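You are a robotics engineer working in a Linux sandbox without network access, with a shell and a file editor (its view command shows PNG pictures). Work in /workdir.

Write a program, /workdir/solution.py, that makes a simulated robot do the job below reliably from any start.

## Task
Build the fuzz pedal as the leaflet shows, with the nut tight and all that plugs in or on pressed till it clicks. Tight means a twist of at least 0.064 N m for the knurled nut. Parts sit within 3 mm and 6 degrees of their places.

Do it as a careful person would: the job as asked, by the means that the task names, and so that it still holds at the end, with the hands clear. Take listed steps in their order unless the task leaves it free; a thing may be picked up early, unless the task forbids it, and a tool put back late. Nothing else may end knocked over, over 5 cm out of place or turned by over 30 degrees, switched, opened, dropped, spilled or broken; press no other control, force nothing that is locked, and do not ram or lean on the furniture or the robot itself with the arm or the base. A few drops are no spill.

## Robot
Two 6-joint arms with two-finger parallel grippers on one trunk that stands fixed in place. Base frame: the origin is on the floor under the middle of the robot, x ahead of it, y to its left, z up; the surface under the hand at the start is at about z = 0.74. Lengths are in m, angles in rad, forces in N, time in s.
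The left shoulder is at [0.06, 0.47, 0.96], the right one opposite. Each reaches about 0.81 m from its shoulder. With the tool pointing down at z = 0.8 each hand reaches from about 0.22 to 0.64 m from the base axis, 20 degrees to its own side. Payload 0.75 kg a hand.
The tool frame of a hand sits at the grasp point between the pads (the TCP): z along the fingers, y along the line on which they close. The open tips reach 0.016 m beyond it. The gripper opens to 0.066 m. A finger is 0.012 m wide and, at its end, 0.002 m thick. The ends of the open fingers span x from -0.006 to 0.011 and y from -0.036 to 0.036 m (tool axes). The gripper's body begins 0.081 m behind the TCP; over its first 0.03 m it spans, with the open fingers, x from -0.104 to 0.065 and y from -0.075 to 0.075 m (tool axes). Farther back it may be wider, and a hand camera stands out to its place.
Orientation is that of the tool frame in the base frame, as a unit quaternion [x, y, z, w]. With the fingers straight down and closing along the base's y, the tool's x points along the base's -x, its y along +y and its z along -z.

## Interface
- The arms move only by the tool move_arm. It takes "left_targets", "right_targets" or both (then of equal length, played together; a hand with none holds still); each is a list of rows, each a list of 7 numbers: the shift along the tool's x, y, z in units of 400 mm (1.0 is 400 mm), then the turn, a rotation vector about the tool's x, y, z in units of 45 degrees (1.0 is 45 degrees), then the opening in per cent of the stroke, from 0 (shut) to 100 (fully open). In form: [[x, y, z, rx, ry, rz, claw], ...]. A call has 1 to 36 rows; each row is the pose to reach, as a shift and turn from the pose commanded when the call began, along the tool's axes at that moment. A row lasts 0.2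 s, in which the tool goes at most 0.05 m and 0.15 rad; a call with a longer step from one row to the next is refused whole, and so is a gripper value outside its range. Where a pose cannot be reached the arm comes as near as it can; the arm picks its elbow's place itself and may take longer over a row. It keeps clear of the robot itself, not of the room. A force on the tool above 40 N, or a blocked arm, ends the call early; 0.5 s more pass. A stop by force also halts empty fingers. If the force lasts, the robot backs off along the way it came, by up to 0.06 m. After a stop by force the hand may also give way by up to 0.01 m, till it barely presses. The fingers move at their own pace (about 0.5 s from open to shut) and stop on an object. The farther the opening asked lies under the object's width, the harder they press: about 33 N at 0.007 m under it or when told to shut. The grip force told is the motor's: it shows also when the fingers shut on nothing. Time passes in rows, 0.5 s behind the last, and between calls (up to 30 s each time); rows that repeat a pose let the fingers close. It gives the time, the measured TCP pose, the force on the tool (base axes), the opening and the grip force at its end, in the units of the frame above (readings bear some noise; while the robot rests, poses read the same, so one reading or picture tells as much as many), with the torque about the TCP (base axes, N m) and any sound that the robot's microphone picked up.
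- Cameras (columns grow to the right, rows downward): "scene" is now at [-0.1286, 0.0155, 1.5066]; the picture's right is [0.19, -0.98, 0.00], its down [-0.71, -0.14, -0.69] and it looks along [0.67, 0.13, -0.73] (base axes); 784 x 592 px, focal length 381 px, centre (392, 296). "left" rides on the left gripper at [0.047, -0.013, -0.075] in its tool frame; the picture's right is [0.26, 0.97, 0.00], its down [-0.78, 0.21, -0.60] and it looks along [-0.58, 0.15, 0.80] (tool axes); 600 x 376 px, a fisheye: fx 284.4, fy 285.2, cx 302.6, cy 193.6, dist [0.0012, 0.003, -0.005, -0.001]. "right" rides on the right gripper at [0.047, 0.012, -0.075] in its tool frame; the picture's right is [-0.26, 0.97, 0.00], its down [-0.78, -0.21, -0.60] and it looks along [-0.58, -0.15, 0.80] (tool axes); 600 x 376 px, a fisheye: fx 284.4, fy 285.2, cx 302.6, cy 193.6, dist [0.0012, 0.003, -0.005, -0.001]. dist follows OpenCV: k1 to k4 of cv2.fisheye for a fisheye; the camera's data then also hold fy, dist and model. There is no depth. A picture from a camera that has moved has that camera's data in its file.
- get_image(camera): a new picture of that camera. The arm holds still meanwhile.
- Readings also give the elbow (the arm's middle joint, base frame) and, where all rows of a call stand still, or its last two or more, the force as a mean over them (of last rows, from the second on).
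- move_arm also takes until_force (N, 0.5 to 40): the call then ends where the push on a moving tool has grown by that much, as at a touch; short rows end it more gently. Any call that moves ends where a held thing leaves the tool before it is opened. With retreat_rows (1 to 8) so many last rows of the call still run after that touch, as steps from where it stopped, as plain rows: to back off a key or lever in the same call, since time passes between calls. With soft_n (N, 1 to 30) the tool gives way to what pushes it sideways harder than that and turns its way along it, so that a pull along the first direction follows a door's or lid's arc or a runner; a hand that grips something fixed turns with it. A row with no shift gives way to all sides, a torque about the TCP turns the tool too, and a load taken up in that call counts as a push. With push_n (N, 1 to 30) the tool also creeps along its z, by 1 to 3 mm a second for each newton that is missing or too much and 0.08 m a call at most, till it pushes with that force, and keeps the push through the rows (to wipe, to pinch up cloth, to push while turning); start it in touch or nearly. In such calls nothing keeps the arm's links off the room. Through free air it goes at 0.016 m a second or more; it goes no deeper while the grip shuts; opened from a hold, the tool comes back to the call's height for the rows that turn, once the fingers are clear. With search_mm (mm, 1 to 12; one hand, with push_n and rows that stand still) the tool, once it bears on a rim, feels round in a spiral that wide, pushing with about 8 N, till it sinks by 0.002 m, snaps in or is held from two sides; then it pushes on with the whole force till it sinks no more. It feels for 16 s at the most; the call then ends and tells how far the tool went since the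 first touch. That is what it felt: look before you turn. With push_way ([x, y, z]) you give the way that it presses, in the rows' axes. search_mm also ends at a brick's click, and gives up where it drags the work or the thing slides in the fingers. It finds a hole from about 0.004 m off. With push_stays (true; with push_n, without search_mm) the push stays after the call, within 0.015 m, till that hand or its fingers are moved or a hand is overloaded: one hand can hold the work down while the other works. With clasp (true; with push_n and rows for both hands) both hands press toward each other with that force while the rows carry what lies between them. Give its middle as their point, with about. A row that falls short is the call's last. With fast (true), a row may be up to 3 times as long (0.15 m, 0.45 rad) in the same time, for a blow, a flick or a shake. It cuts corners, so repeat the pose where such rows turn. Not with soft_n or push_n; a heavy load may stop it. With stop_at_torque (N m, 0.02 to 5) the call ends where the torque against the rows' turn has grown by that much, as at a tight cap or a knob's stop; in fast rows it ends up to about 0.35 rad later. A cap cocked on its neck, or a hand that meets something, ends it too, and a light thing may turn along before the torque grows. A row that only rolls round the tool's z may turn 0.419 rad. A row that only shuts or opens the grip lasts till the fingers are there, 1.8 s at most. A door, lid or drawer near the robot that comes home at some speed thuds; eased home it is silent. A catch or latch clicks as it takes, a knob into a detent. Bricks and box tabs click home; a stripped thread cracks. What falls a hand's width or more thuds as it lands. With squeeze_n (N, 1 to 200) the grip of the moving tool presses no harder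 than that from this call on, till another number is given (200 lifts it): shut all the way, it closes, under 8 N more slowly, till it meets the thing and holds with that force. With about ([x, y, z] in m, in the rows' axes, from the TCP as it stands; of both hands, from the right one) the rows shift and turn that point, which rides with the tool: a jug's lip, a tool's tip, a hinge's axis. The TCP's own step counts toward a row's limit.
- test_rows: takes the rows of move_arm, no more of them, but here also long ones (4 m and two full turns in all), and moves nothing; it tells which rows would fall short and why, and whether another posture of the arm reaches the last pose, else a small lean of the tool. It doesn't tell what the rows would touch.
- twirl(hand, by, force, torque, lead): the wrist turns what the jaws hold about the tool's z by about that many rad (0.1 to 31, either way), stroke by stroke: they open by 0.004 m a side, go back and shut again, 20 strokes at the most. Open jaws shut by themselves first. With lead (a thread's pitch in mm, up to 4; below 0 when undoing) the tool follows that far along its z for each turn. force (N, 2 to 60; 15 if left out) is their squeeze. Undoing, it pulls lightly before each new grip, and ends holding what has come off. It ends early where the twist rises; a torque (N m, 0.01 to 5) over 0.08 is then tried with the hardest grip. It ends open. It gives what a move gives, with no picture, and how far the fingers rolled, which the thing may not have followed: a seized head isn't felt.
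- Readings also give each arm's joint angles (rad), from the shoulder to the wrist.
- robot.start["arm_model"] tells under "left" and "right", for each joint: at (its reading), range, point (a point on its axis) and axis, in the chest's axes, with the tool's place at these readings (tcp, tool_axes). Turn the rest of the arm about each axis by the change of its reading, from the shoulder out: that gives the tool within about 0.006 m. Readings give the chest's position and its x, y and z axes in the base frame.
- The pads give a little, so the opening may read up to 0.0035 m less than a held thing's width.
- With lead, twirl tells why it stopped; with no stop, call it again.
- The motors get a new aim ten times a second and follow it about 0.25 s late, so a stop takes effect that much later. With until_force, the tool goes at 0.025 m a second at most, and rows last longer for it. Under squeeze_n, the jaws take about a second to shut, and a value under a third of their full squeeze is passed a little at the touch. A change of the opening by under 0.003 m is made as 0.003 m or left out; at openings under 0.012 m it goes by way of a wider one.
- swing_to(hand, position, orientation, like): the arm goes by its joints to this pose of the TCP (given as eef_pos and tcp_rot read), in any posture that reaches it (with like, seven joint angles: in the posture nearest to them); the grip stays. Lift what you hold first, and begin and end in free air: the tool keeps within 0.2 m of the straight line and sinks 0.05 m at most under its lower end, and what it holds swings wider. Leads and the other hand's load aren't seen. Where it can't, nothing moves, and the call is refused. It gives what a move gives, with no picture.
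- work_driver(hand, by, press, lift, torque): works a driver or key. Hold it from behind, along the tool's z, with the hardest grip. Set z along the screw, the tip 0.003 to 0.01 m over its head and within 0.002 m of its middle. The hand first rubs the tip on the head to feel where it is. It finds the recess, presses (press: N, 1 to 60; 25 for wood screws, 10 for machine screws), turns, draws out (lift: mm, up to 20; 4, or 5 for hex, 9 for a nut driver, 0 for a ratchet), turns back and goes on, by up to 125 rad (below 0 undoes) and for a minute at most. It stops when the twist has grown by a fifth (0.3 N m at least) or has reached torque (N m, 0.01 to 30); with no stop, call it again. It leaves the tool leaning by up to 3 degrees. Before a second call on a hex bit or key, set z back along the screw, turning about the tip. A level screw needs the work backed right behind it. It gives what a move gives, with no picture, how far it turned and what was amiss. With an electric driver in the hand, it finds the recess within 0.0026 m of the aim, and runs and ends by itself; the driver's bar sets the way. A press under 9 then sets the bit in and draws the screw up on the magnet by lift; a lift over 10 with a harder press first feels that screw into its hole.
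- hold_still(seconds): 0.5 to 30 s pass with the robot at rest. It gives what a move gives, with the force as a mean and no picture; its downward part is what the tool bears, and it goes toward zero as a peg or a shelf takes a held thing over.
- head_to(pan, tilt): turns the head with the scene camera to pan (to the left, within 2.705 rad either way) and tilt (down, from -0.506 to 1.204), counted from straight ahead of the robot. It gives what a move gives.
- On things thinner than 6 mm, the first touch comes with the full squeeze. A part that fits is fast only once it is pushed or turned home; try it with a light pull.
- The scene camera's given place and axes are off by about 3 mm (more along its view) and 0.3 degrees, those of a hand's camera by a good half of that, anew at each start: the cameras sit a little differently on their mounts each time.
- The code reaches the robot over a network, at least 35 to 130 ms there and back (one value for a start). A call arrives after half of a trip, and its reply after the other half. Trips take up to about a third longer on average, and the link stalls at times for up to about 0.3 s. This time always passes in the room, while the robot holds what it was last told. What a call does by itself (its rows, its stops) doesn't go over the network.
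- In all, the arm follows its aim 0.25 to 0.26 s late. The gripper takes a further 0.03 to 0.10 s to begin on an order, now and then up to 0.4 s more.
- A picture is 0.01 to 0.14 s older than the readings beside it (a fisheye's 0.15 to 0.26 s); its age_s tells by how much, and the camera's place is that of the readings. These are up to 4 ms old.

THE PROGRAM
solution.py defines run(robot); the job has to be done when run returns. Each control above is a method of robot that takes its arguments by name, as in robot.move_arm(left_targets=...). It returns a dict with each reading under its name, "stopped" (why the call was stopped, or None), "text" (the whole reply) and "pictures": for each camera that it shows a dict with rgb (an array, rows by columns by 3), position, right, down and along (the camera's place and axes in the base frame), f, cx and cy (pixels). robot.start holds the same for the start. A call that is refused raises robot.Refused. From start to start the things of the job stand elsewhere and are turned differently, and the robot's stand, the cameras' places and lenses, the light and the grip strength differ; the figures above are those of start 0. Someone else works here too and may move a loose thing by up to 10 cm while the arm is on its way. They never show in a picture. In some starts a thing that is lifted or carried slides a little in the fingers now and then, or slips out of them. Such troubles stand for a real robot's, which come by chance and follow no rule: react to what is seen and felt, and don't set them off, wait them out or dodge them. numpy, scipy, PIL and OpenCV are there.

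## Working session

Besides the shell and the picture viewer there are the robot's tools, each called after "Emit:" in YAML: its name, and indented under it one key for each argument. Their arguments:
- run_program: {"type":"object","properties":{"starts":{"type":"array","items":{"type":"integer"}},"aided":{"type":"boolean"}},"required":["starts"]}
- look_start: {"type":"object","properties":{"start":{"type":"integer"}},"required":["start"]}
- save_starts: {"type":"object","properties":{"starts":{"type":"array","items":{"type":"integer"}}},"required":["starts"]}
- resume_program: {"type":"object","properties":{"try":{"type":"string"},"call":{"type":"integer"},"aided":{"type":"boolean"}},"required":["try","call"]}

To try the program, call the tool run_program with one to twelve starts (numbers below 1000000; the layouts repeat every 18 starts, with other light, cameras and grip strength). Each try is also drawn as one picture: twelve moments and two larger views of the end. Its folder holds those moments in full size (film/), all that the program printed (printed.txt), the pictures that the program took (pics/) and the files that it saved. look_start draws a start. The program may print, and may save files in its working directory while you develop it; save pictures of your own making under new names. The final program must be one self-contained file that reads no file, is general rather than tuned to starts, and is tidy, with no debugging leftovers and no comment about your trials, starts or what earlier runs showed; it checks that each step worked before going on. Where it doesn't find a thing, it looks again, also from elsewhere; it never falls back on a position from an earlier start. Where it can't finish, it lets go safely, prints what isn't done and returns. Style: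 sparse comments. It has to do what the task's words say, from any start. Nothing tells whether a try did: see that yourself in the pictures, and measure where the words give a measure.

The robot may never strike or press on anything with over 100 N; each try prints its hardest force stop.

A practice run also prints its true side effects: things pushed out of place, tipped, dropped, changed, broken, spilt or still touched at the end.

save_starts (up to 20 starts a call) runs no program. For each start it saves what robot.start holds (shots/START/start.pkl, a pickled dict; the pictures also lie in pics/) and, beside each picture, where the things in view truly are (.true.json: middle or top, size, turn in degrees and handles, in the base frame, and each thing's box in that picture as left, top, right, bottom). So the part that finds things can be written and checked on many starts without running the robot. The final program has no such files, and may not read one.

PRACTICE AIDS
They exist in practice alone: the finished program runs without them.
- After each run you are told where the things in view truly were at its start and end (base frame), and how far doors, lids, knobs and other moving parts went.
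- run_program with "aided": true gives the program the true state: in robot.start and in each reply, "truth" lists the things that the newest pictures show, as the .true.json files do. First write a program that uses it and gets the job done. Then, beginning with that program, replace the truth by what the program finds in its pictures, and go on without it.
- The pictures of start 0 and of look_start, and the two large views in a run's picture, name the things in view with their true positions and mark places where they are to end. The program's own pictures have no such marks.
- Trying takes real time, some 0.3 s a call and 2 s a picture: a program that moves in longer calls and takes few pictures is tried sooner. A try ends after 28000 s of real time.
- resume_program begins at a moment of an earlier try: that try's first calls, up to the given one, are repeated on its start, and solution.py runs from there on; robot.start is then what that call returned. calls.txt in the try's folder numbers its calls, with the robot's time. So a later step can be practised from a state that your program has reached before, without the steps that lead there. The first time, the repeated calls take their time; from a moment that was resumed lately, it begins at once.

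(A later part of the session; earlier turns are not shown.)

```bash
cd /workdir && grep -v "inspect True" runs/043_start14/log.txt | cut -c1-190 | head -120
```

```text
===== cap
  note 0 locate cap score 0.63 d [-0.3   1.05  0.06] [-0.1   0.23 -0.89]
take right cap miss [-0.61  0.38  0.73] tilt 0
gap 0.0207 0.021 32.7 miss [-1.63  0.85  1.43]
  note 3 sight base score 0.66 d [ 0.61 -0.32  0.11] [ 0.46 -0.45 -0.04]
      load on pedal [-4.06  3.69 14.54  1.22  1.9   0.17]
  note 5 sight base score 0.65 d [ 0.15 -0.51  0.01] [-0.08  0.27 -0.24]
      load on pedal [ 1.1  -1.26 20.66 -0.85 -0.43 -0.12]
ENTER [1.18 0.42 9.93] [0.71 1.7  4.8 ] [-2.6 -1.1  7.3]
PRESS 8 [0.32 1.42 4.33] [-1.1 -0.7 12. ]
   [786 move_arm] heard: snap, snap
PRESS 14 [-0.5   0.98  2.25] [-1.7 -0.1 15.8]
let go 0.0316 0.1
  note 6 done base score 0.00 d [0. 0. 0.] [0. 0. 0.]
[('pedal cover', [0.745, 0.775], 67.0, 0), ('foot switch', [0.756, 0.797], 67.0, 0), ('switch topper', [0.791, 0.803], -145.0, 0)]
== checkpoint 790 cap t=1266.8 real=15
===== blue knob
  note 7 locate blue knob score 0.73 d [ 0.17 -0.83 -0.27] [-0.23 -0.86  4.27]
take left blue knob miss [-0.11 -1.42 -0.  ] tilt 29
gap 0.0162 0.0182 33.1 miss [-1.41  0.17 -1.23]
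   slid? 0.62 0.7 [-3.43  0.54  1.6  -0.95 -0.84  2.9 ]
  note 8 inspect False blue knob score 0.70 d [-3.43  0.54  1.6 ] [-0.95 -0.84  2.9 ]
   slid? 0.65 0.72 [-3.22  0.59  1.   -1.39 -1.46  2.96]
  note 9 inspect False blue knob score 0.72 d [-3.22  0.59  1.  ] [-1.39 -1.46  2.96]
put [-3.98 -1.35  0.49] [ 0.2 -0.6  4.1] tilt 27
let go 0.0272 0.0
  note 10 locate blue knob score 0.62 d [-2.34  0.41 -0.06] [-0.63 -0.19 -6.47]
take right blue knob miss [0.66 0.3  1.44] tilt 1
gap 0.0174 0.0182 33.3 miss [1.24 1.33 2.02]
  note 13 sight base score 0.60 d [-1.18  1.2  -0.77] [ 0.29 -0.44  0.03]
      load on pedal [-2.9  -1.19 24.39  0.17  1.1  -0.21]
  note 15 sight base score 0.62 d [ 0.01 -0.09  0.3 ] [-0.03  0.03  0.11]
      load on pedal [ 0.27 -1.35 21.72  0.07  0.15 -0.12]
   [820 move_arm] heard: pop
ENTER [-0.56  0.3  13.84] [-0.4  -0.27 -0.54] [-1.  -0.2  3.1]
PRESS 8 [-0.28  0.18 -1.25] [ 0.5  0.6 11.7]
   [822 move_arm] heard: snap, snap
PRESS 14 [-0.17  0.83 -2.25] [ 0.6  2.2 15.3]
let go 0.0283 0.1
  note 16 done base score 0.00 d [0. 0. 0.] [0. 0. 0.]
[('pedal cover', [0.745, 0.775], 67.0, 0), ('foot switch', [0.756, 0.797], 67.0, 0), ('blue knob', [0.777, 0.793], 65.0, 0), ('switch topper', [0.791, 0.803], -145.0, 0)]
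== checkpoint 826 blue knob t=1330.3 real=42
===== yellow knob
  note 17 locate yellow knob score 0.74 d [-0.08  0.71 -0.08] [-0.75 -0.07 -2.98]
take right yellow knob miss [1.23 0.94 2.66] tilt 1
gap 0.0174 0.0182 32.9 miss [1.57 0.77 2.66]
  note 20 sight base score 0.53 d [1.   0.25 0.03] [-0.23 -0.4   0.16]
      load on pedal [-3.12 -0.46 24.05  0.76  0.79 -0.56]
  note 22 sight base score 0.57 d [-0.29 -0.18  0.1 ] [ 0.01  0.04 -0.01]
      load on pedal [-0.65 -1.28 20.73 -0.04  0.44  0.01]
ENTER [ 0.67 -0.08 14.47] [1.79 2.8  8.32] [-2.  -2.4 11.6]
PRESS 8 [1.66 2.92 8.1 ] [-0.1  0.5 13.6]
PRESS 14 [1.63 2.78 7.57] [-0.8 -2.1 18.2]
PRESS 20 [1.41 1.93 4.1 ] [ 2.4  1.9 18.7]
   [846 move_arm] heard: pop
PRESS 26 [-0.5   0.71 -3.23] [ 3.9  5.6 23.9]
  note 24 sight base score 0.57 d [ 0.34 -0.05 -0.19] [-0.14 -0.01  0.07]
      load on pedal [ 3.58  1.68 27.4  -0.44 -0.67 -0.38]
  note 26 sight base score 0.53 d [-0.33  0.15  0.26] [0.2  0.02 0.02]
      load on pedal [ 0.36  1.19 20.11 -0.    0.05 -0.13]
ENTER [ 0.14  0.36 12.69] [2.01 3.81 8.  ] [-0.5 -0.8  7.8]
PRESS 8 [1.74 4.04 7.69] [-0.4 -0.5 10.4]
PRESS 14 [1.64 4.14 7.49] [-1.7 -1.6 16.3]
PRESS 20 [1.55 4.37 7.09] [ 1.7  2.1 19.6]
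   [860 move_arm] heard: snap
PRESS 26 [-0.03  1.89 -3.32] [ 4.3  5.9 20.5]
let go 0.0283 0.1
  note 27 done base score 0.00 d [0. 0. 0.] [0. 0. 0.]
[('pedal cover', [0.745, 0.775], 67.0, 0), ('foot switch', [0.756, 0.797], 67.0, 0), ('yellow knob', [0.772, 0.797], -25.0, 91), ('switch topper', [0.791, 0.803], -145.0, 0)]
== checkpoint 864 yellow knob t=1389.6 real=77
===== red knob
  note 28 locate red knob score 0.75 d [ 0.65  0.28 -0.08] [ 0.61 -0.33  3.88]
take right red knob miss [ 1.27  0.28 -0.39] tilt 6
gap 0.0168 0.0182 32.9 miss [1.55 0.8  0.19]
  note 31 sight base score 0.53 d [-0.8   0.24 -1.11] [0.28 1.33 0.08]
      load on pedal [-1.04  0.92 26.64 -1.71 -0.72 -0.47]
  note 33 sight base score 0.52 d [-0.21  0.01  0.49] [-0.07  0.29  0.01]
      load on pedal [-0.41  0.61 18.91  0.04  0.03  0.4 ]
   [879 move_arm] heard: pop
ENTER [ 0.51  0.43 14.74] [ 1.32  1.08 11.24] [-3.  -4.8 16.2]
PRESS 8 [-0.2   0.49 10.1 ] [-1.4 -1.8 10.7]
PRESS 14 [-3.02  0.63  8.61] [-0.1 -0.8 16.2]
PRESS 20 [-3.5   0.47  8.07] [ 1.3 -0.8 22.7]
PRESS 26 [-3.9   0.59  7.48] [ 4.1  0.5 24. ]
  note 35 sight base score 0.52 d [ 0.16 -0.02  0.01] [-0.4  -0.09 -0.  ]
      load on pedal [-0.38  2.98 28.99 -0.01 -0.89  0.04]
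   slid? 0.28 0.58 [ 0.23 -0.26  0.6  -0.54 26.15 -1.56]
  note 36 inspect False red knob score 0.58 d [ 0.23 -0.26  0.6 ] [-0.54 26.15 -1.56]
fitting the red knob: the red knob has slid in the fingers
put [-0.52 -1.38 -0.4 ] [0.8 1.9 9.5] tilt 6
let go 0.0283 0.0
  note 38 locate red knob score 0.76 d [-1.35 -2.85 -0.08] [ 0.55 -0.71 16.21]
take right red knob miss [-0.29  0.63 -0.51] tilt 1
gap 0.0168 0.0182 32.9 miss [-0.22  0.94  0.18]
  note 41 sight base score 0.48 d [-0.68 -0.5  -0.57] [-0.39  0.48  0.04]
      load on pedal [-1.78  1.97 25.51 -0.06 -0.38  0.09]
  note 43 sight base score 0.47 d [ 0.18 -0.43  0.29] [-0.1  -0.05 -0.12]
      load on pedal [-0.46  1.44 19.49 -0.2  -0.08  0.12]
AGAIN [ 1.27 -1.57 14.85]
  note 45 sight base score 0.47 d [-0.44 -0.06  0.19] [ 0.05 -0.02 -0.12]
      load on pedal [-0.49 -0.48 26.11  0.09  0.01  0.26]
  note 47 sight base score 0.47 d [-0.08  0.3  -0.29] [-0.03  0.18  0.03]
      load on pedal [ 0.46 -0.01 22.03 -0.01 -0.12  0.21]
AGAIN [ 1.41  0.18 14.82]
  note 49 sight base score 0.50 d [ 0.05 -0.25  0.45] [ 0.05 -0.16 -0.08]
      load on pedal [-0.12  1.14 26.86  0.27 -0.08 -0.28]
  note 51 sight base score 0.48 d [ 0.34  0.01 -0.38] [-0.1   0.07  0.07]
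      load on pedal [-0.89  0.75 19.89 -0.09  0.19 -0.02]
ENTER [ 0.43  0.28 14.87] [ 0.88  1.02 11.18] [-2.8 -3.5 18.6]
PRESS 8 [-3.03  0.23  9.87] [-1.  -0.4  9.6]
PRESS 14 [-3.38  0.42  8.99] [ 0.4  1.4 16.1]
PRESS 20 [-3.55  0.45  8.7 ] [ 1.4  2.  21.9]
PRESS 26 [-4.    0.24  8.02] [-0.6  0.6 24.7]
  note 53 sight base score 0.50 d [1.   1.06 0.42] [ 0.97 -1.02 -0.22]
      load on pedal [-2.7   2.09 27.75  0.25  1.06  0.33]
  note 55 sight base score 0.49 d [ 0.05 -0.09  0.06] [ 0.04  0.15 -0.15]
      load on pedal [ 0.15  0.76 21.41 -0.18 -0.12  0.03]
ENTER [ 0.11  1.06 14.9 ] [ 2.92  1.92 11.62] [-2.1 -3.1 13.1]
PRESS 8 [ 3.03  1.87 11.12] [-0.5  0.3 11.4]
PRESS 14 [ 2.81  1.32 10.72] [ 0.1  0.6 19. ]
```

```bash
cd /workdir && wc -l src/*.py && cat src/a_geom.py src/b_model.py src/c_parts.py
```

```text
   91 src/a_geom.py
  152 src/b_model.py
  147 src/c_parts.py
  198 src/d_vision.py
   97 src/e_fit.py
  216 src/f_arm.py
  284 src/g_find.py
  111 src/h_plan.py
  246 src/i_moves.py
  310 src/j_job.py
 1852 total
"""Builds the fuzz pedal with two arms, steering by models of the parts fitted to the camera pictures."""
import copy
import itertools
import re
from contextlib import contextmanager
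from functools import cached_property
from math import atan2, cos, hypot, pi, sin

import cv2
import numpy as np
from scipy import ndimage
from scipy.spatial import ConvexHull
from scipy.spatial.transform import Rotation

MM = 1e-3
DEG = pi / 180
TABLE = 0.74
UP = np.array([0.0, 0.0, 1.0])
HANDS = ("left", "right")


# ---------------------------------------------------------------- geometry

def unit(v):
    v = np.asarray(v, float)
    return v / (np.linalg.norm(v, axis=-1, keepdims=True) + 1e-12)


def rot(v):
    return cv2.Rodrigues(np.array(v, float))[0]


def rotvec(R):
    return Rotation.from_matrix(R).as_rotvec()


def rot_x(a):
    return np.array([[1, 0, 0], [0, cos(a), -sin(a)], [0, sin(a), cos(a)]])


def rot_y(a):
    return np.array([[cos(a), 0, sin(a)], [0, 1, 0], [-sin(a), 0, cos(a)]])


def rot_z(a):
    return np.array([[cos(a), -sin(a), 0], [sin(a), cos(a), 0], [0, 0, 1]])


def pose(p=(0, 0, 0), R=np.eye(3)):
    T = np.eye(4)
    T[:3, :3], T[:3, 3] = R, p
    return T


def inv(T):
    return pose(-T[:3, :3].T @ T[:3, 3], T[:3, :3].T)


def apply(T, points):
    return np.asarray(points) @ T[:3, :3].T + T[:3, 3]


def nudge(T, d):
    """T shifted by d[:3] and turned by d[3:] about its own origin, in the parent's axes."""
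    return pose(T[:3, 3] + d[:3], rot(d[3:]) @ T[:3, :3])


def offset(T, ref):
    """The nudge that takes ref to T."""
    return np.r_[T[:3, 3] - ref[:3, 3], rotvec(T[:3, :3] @ ref[:3, :3].T)]


def raised(T, dz):
    return nudge(T, np.array([0, 0, dz, 0, 0, 0]))


def heading(v):
    return np.arctan2(v[1], v[0])


def wrap(a):
    return (a + pi) % (2 * pi) - pi


def ramp(x, low, high):
    return np.clip((x - low) / (high - low), 0, 1)


def angle_between(a, b):
    return np.arccos(np.clip(unit(a) @ unit(b), -1, 1))


# ---------------------------------------------------------------- solid models (mm)

PALETTE = {
    "table": (130, 130, 130), "finger": (28, 26, 24), "black": (38, 38, 40), "white": (200, 197, 188),
    "steel": (140, 138, 136), "plate": (120, 118, 116), "hole": (60, 60, 60), "red": (160, 42, 36),
    "yellow": (180, 140, 35), "blue": (47, 73, 155), "purple": (95, 55, 135), "green": (35, 140, 60),
    "board": (45, 100, 58), "gold": (165, 125, 55), "brass": (160, 115, 35), "orange": (205, 100, 40),
    "teal": (32, 85, 122), "cream": (175, 165, 140), "wood": (165, 125, 80), "gap": (110, 110, 110)}
COLOURS = list(PALETTE)


class Prism:
    """A convex solid between two polygons; trust weighs its outline in fits."""

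    def __init__(self, low, high, colour, trust=1.0, creases=False, rounding=0.0):
        n = len(low)
        self.colour, self.trust, self.creases, self.rounding = colour, trust, creases, rounding * MM
        self.points = np.vstack([low, high]) * MM
        faces = [[i, (i + 1) % n, (i + 1) % n + n, i + n] for i in range(n)] + [range(n), range(n, 2 * n)]
        self.centre = self.points.mean(0)
        self.radius = np.linalg.norm(self.points - self.centre, axis=1).max()
        planes = []
        for face in faces:
            ring = self.points[list(face)]
            middle = ring.mean(0)
            normal = unit(np.cross(ring - middle, np.roll(ring, -1, 0) - middle).sum(0) / MM ** 2)
            normal *= np.sign(normal @ (middle - self.centre))
            planes.append([*normal, normal @ middle])
        self.planes = np.array(planes)
        self.edges = np.array([e for i in range(n) for e in (
            (i, (i + 1) % n, i, n), (i + n, (i + 1) % n + n, i, n + 1), (i, i + n, i, (i - 1) % n))])

    def moved(self, T):
        low, high = np.split(apply(T, self.points) / MM, 2)
        return Prism(low, high, self.colour, self.trust, self.creases, self.rounding / MM)


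def box(x, y, z0, z1, wx, wy, colour, **kw):
    ring = np.array([[-1, -1], [1, -1], [1, 1], [-1, 1]]) * [wx / 2, wy / 2] + [x, y]
    return Prism(np.c_[ring, [z0] * 4], np.c_[ring, [z1] * 4], colour, **kw)


def disc(x, y, z0, z1, width, colour, top=None, sides=20, turn=np.eye(3), **kw):
    a = np.arange(sides) * 2 * pi / sides
    ring = np.c_[np.cos(a), np.sin(a)] / (1 + np.cos(pi / sides))
    return Prism(np.c_[ring * width + [x, y], [z0] * sides] @ turn.T,
                 np.c_[ring * (top or width) + [x, y], [z1] * sides] @ turn.T, colour, **kw)


def frame(x, y, z0, z1, wx, wy, wall, rim, colour):
    """Four walls that narrow on the inside from wall to rim."""
    def side(k, width, z):
        a, b = (wy / 2, wx / 2) if k % 2 else (wx / 2, wy / 2)
        return np.array([[a, -b, z], [a, b, z], [a - width, b - width, z], [a - width, width - b, z]]) @ rot_z(k * pi / 2).T + [x, y, 0]

    return [Prism(side(k, wall, z0), side(k, rim, z1), colour) for k in range(4)]


class Model:
    """A set of prisms, packed for ray casting and for sampling its edges."""

    def __init__(self, prisms):
        self.prisms = prisms
        first = np.cumsum([0] + [len(p.points) for p in prisms])
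        self.points = np.vstack([p.points for p in prisms])
        self.edges = np.vstack([p.edges[:, :2] + k for p, k in zip(prisms, first)])
        self.normals = np.vstack([p.planes[p.edges[:, 2:], :3] for p in prisms])
        self.owner = np.concatenate([[i] * len(p.edges) for i, p in enumerate(prisms)])
        most = max(len(p.planes) for p in prisms)
        self.planes = np.array([np.resize(p.planes, (most, 4)) for p in prisms])
        self.centres = np.array([p.centre for p in prisms])
        self.radii = np.array([p.radius for p in prisms])
        self.colours = np.array([COLOURS.index(p.colour) for p in prisms])
        self.trust = np.array([p.trust for p in prisms])
        self.creases = np.array([p.creases for p in prisms])
        self.rounding = np.array([p.rounding for p in prisms])
        self.low, self.high = self.points.min(0), self.points.max(0)
        self.centre = (self.low + self.high) / 2
        self.radius = np.linalg.norm(self.points - self.centre, axis=1).max()

    @cached_property
    def lattice(self):
        """Points that fill the model's bounding box."""
        axes = [np.linspace(a, b, int((b - a) / 0.012) + 2) for a, b in zip(self.low, self.high)]
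        return np.stack(np.meshgrid(*axes), -1).reshape(-1, 3)

    def cast(self, origin, rays):
        """Depth and prism index (-1: none) of each ray's first hit."""
        depth, index = np.full(len(rays), np.inf), np.full(len(rays), -1)
        to = self.centres - origin
        ray, k = np.nonzero((to ** 2).sum(1) - np.maximum(rays @ to.T, 0) ** 2 < self.radii ** 2)
        if len(ray):
            gap = (self.planes[..., 3] - self.planes[..., :3] @ origin)[k]
            slope = np.einsum("nkj,nj->nk", self.planes[k, :, :3], rays[ray])
            t = gap / np.where(slope == 0, 1e-12, slope)
            enter, leave = np.where(slope < 0, t, 0).max(1), np.where(slope >= 0, t, np.inf).min(1)
            hit = np.nonzero(enter < leave)[0]
            hit = hit[np.argsort(-enter[hit])]
            depth[ray[hit]], index[ray[hit]] = enter[hit], k[hit]
        return depth, index

    def distance(self, points):
        """How far each point lies outside the model; never more than it truly does."""
        return (np.einsum("kfj,nj->nkf", self.planes[..., :3], points) - self.planes[..., 3]).max(2).min(1)


class Placed:
    def shift(self, step):
        self.T = nudge(self.T, step)


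class Body(Placed):
    """A model at a pose."""

    def __init__(self, name, model, T):
        self.name, self.model, self.T, self.traced = name, model, T, None

    @property
    def centre(self):
        return apply(self.T, self.model.centre)

    def at(self, T):
        return Body(self.name, self.model, T)

    @property
    def points(self):
        return apply(self.T, self.model.points)

    def gap_to(self, points):
        """How far points lie beside what it covers of the table."""
        if self.traced is not self.T:
            self.traced, self.sides = self.T, ConvexHull(self.points[:, :2]).equations
        return (points[..., :2] @ self.sides[:, :2].T + self.sides[:, 2]).max(-1)

    def distance(self, points):
        return self.model.distance(apply(inv(self.T), points))


def cast(bodies, origin, rays):
    """Depth, body index and prism index of each ray's first hit."""
    depth, which, prism = np.full(len(rays), np.inf), np.full(len(rays), -1), np.full(len(rays), -1)
    for i, body in enumerate(bodies):
        to = body.centre - origin
        near = np.nonzero(to @ to - np.maximum(rays @ to, 0) ** 2 < body.model.radius ** 2)[0]
        if len(near):
            d, k = body.model.cast(apply(inv(body.T), origin), rays[near] @ body.T[:3, :3])
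            nearer = d < depth[near]
            near = near[nearer]
            depth[near], which[near], prism[near] = d[nearer], i, k[nearer]
    return depth, which, prism



# ---------------------------------------------------------------- the kit (mm; +y is the pedal's knob end)

SOLID = dict(creases=True, rounding=0.4)
BOARD_Y, BOARD_Z, COVER_Z = 15.5, 14.0, 5.0
SOCKETS = {"red pot": (-13.5, 38.5, 20.8, 20.8), "yellow pot": (13.5, 38.5, 20.8, 20.8),
           "blue pot": (0, 14.5, 20.8, 20.8), "white jack": (-14.5, -9.5, 22.8, 19.8),
           "black jack": (14.5, -9.5, 22.8, 19.8), "switch": (0, -37.5, 21.8, 21.8),
           "transistor 1": (-18.5, -37.5, 14.8, 14.8), "transistor 2": (18.5, -37.5, 14.8, 14.8)}
UPRIGHT, UPSIDE_DOWN = np.eye(3), rot_x(pi)


class Hold:
    """Where fingers may pinch a part: along one of its axes or any way round (None), tips by depths under centre."""

    def __init__(self, centre, axis, width, depths, merit=0.0):
        self.centre, self.axis, self.width = np.array(centre) * MM, axis, width * MM
        self.depths, self.merit = np.array(depths) * MM, merit


class Part:
    """A kind of part: its model, its holds, its place on the base, and the ways it can lie on the table.

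    area is that of its key colour in mm2; turns counts its equivalent turns about its axis (0: round);
    it meets what takes it at entry mm over its place.
    """

    def __init__(self, prisms, key, area, holds, place=(0, 0, 0), entry=0.0, yaw=0.0, turns=1, rests=(UPRIGHT,)):
        self.model, self.key, self.area, self.holds, self.turns, self.rests = Model(prisms), key, area, holds, turns, rests
        self.place, self.entry = pose(np.array(place) * MM, rot_z(yaw)), entry * MM


def base_prisms():
    posts = [(s * 20, y) for s in (-1, 1) for y in (61.1, 30, -30.2)] + [(0, 6), (0, -22)]
    return ([box(0, 0, 0, 4.7, 60, 146, "plate", trust=0), box(0, 0, 4.7, COVER_Z, 60, 146, "steel", trust=0.4),
             box(0, 0, COVER_Z, 8, 53.8, 140.2, "plate", trust=0.3)] +
            frame(0, -54.8, 8, 12.4, 52.6, 30.5, 1.8, 1.5, "black") +
            [disc(y, -x, 8, BOARD_Z, 7.2, "brass", sides=6, turn=rot_z(pi / 2)) for x, y in posts] +
            [disc(s * 20, 30, BOARD_Z, 19.6, 3.9, "brass", top=3.4, sides=8) for s in (-1, 1)] +
            [box(25.1, -54.8 + s * 6.4, 8, 20, 0.8, 5.8, "brass", trust=0.5) for s in (-1, 1)])


def board_prisms():
    colours = {"switch": "purple", "transistor": "gold"}
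    prisms = [box(0, 0, 0, 2, 52, 105, "board")]
    for name, (x, y, wx, wy) in SOCKETS.items():
        prisms += frame(x, y, 2, 5.8, wx, wy, 2.25, 1.5, colours.get(name.split()[0], name.split()[0]))
    return prisms + [disc(s * 20, 14.5, 2, 2.05, 4.8, "hole", sides=10, trust=0.5) for s in (-1, 1)]


def cover_prisms():
    holes = [(-13.5, 54, 8), (13.5, 54, 8), (0, 30, 8), (0, -22, 12.5)]
    return [box(0, 0, 0, 30, 60, 146, "orange", **SOLID)] + [disc(x, y, 30, 30.05, w, "hole") for x, y, w in holes]


def make_kit():
    def socket(name, z=BOARD_Z + 2):
        return SOCKETS[name][0], SOCKETS[name][1] + BOARD_Y, z

    def ring(z0, z1, width, colour, **kw):
        return [disc(0, 0, z0, z1, width, colour, **kw), disc(0, 0, z1, z1 + 0.05, 12.5, "gap")]

    def square(z, width, depths):
        return [Hold((0, 0, z), axis, width, depths) for axis in (0, 1)]

    def lengthwise(length, depth):
        return [Hold((0, 0, length / 2), 2, length, [depth, depth - 2.5], -1)]

    on_side, on_face = rot_y(pi / 2), (rot_x(pi / 2), rot_x(-pi / 2))
    kit = {
        "base": Part(base_prisms(), "brass", 40,
                     [Hold((0, -3, 3.5), 0, 60, [2.5]), Hold((0, -8, 11), 1, 35.8, [2], -0.3)]),
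        "battery": Part([box(-4.85, 0, 0, 17, 35.3, 26, "teal", **SOLID), box(17.65, 0, 0, 17, 9.7, 26, "cream", **SOLID)] +
                        [box(24, s * 6.4, 5.5, 11.5, 3, 6, "steel", trust=0) for s in (-1, 1)], "teal", 900,
                        [Hold((0, 0, 11), 1, 26, [5.5, 3]), Hold((1.5, 0, 8.5), 0, 48, [3], -1)],
                        (-1.5, -54.8, 8), 4.4, rests=(UPRIGHT, *on_face)),
        "board": Part(board_prisms(), "board", 3000,
                      [Hold((0, 0, 1), 0, 52, [3.5]), Hold((0, 14.5, 4.5), 1, 20.8, [2], -1)], (0, BOARD_Y, BOARD_Z), 6),
        "switch": Part([box(0, 0, 0, 15, 17, 17, "purple", **SOLID), disc(0, 0, 15, 28.5, 11.6, "steel", trust=0.3),
                        disc(0, 0, 28.5, 34.5, 7, "steel", trust=0, sides=8), disc(0, 0, 34.5, 41, 9.4, "steel", trust=0.3)],
                       "purple", 380, square(8.5, 17, [5.5, 3.5, 1.5]) + lengthwise(41, 4), socket("switch"), 3.8, turns=4,
                       rests=(rot_y(98 * DEG), UPRIGHT)),
        "cover": Part(cover_prisms(), "orange", 9000, [Hold((0, y, 22), 0, 60, [8], -abs(y) / 40) for y in (0, -20, 20)],
                      (0, 0, COVER_Z), 26),
        "washer": Part(ring(0, 1.6, 22, "white"), "white", 240, [Hold((0, 0, 0.8), None, 22, [2])],
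                       socket("switch", COVER_Z + 30), 22, turns=0),
        "nut": Part(ring(0, 8, 20.6, "black"), "black", 280, [Hold((0, 0, 4.5), None, 20.6, [3])],
                    socket("switch", COVER_Z + 32.5), 19.5, turns=0, rests=(UPRIGHT, on_side)),
        "cap": Part([disc(0, 0, 0, 10.6, 21, "green"), disc(0, 0, 10.6, 12.1, 21, "green", top=18.8, creases=True)],
                    "green", 380, [Hold((0, 0, 7), None, 21, [4])], socket("switch", 48), 9, turns=0, rests=(UPRIGHT, on_side))}
    for name in ("transistor 1", "transistor 2"):
        kit[name] = Part([box(0, 0, 0, 5.6, 10, 10, "gold", **SOLID), disc(0, 0, 5.6, 14, 8.8, "brass", sides=16, rounding=0.6)],
                         "gold", 150, square(5.5, 10, [4, 3]) + square(8.5, 8.8, [2]) + lengthwise(14, 3), socket(name), 3.8,
                         turns=4, rests=(rot_y(93 * DEG), UPRIGHT, UPSIDE_DOWN))
    for colour, yaw in (("white", pi), ("black", 0)):
        kit[f"{colour} jack"] = Part(
            [box(0, 0, 0, 15, 18, 15, colour, **SOLID), disc(-7.5, 0, 9, 12.2, 7.6, "steel", turn=on_side, sides=10, trust=0.3)],
            colour, 320, [Hold((0, 0, 8), 1, 15, [5, 3, 1]), Hold((1.6, 0, 8), 0, 21.2, [5], -1)], socket(f"{colour} jack"), 3.8, yaw,
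            rests=(UPRIGHT, rot_y(-pi / 2)))
    for colour in ("blue", "yellow", "red"):
        kit[f"{colour} pot"] = Part(
            [box(0, 0, 0, 14, 16, 16, colour, **SOLID), disc(0, 0, 14, 20, 7.2, "steel", sides=12, trust=0.3),
             disc(0, 0, 20, 34, 6.2, "steel", sides=12, trust=0.3)],
            colour, 340, square(8, 16, [5, 3, 1]) + lengthwise(34, 5), socket(f"{colour} pot"), 3.8, turns=4,
            rests=(on_side, UPRIGHT))
        kit[f"{colour} knob"] = Part([disc(0, 0, 0, 16, 18.6, colour, top=16.8, **SOLID)], colour, 340,
                                     [Hold((0, 0, 9), None, 18.2, [5, 3])], socket(f"{colour} pot", 38), 12,
                                     rests=(UPRIGHT, rot_y(93 * DEG)))
    return kit


KIT = make_kit()
STANDS = {"washer": Model([box(0, 0, -13, -10, 36, 36, "wood", trust=0.5), box(0, 0, -10, 0, 8, 28, "wood", creases=True)]),
          "board": Model([box(0, 0, -13, -10, 66, 119, "wood", trust=0.3), box(0, 0, -10, 0, 36, 111, "gap", trust=0)])}
ON_STAND = {name: Part(KIT[name].model.prisms + stand.prisms, KIT[name].key, KIT[name].area, [], turns=KIT[name].turns or 2)
            for name, stand in STANDS.items()}


def grid(*axes):
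    return np.stack(np.meshgrid(*axes), -1).reshape(-1, len(axes))


# What tells a part's turn where its outline does not: points on it, how they stand out, and the turns to try.
MARKS = {"knob": (grid([0], np.linspace(2.5, 6.5, 9), [16]) * MM, lambda look: -np.hypot(look[:, 0], look[:, 1]), 120),
         "jack": (grid([11.5], np.linspace(-5, 5, 15), [11]) * MM, lambda look: np.abs(np.diff(look[:, 2])), 2),
         "washer": (np.vstack([grid([-4, 4], np.linspace(-13, 13, 14), [-2, -5, -8]),
                               grid([-3, 0, 3], [-14, 14], [-2, -5, -8])]) * MM, lambda look: -look[:, 2], 4)}


def finger_model(s):
    def section(x0, x1, y0, y1, z):
        return np.array([[x0, s * y0, z], [x1, s * y0, z], [x1, s * y1, z], [x0, s * y1, z]])

    a = np.arange(12) * pi / 6
    knuckle = np.c_[19.5 + 10 * np.cos(a), 0 * a, -53 + 10 * np.sin(a)]
    return Model([Prism(section(-1.7, 8.2, -0.1, 1.45, 16.6), section(-23, 20.2, 5.8, 28, -43.5), "finger"),
                  Prism(knuckle + [0, s * 6, 0], knuckle + [0, s * 25, 0], "finger", trust=0),
                  box(3, s * 17, -90, -43, 46, 22, "finger", trust=0)])


FINGERS = {s: finger_model(s) for s in (-1, 1)}
FINGERTIP = np.array([3.25, 0, 16.6]) * MM


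def fingers(gap):
    return [Body(f"finger {s}", model, pose([0, s * gap / 2, 0])) for s, model in FINGERS.items()]
```

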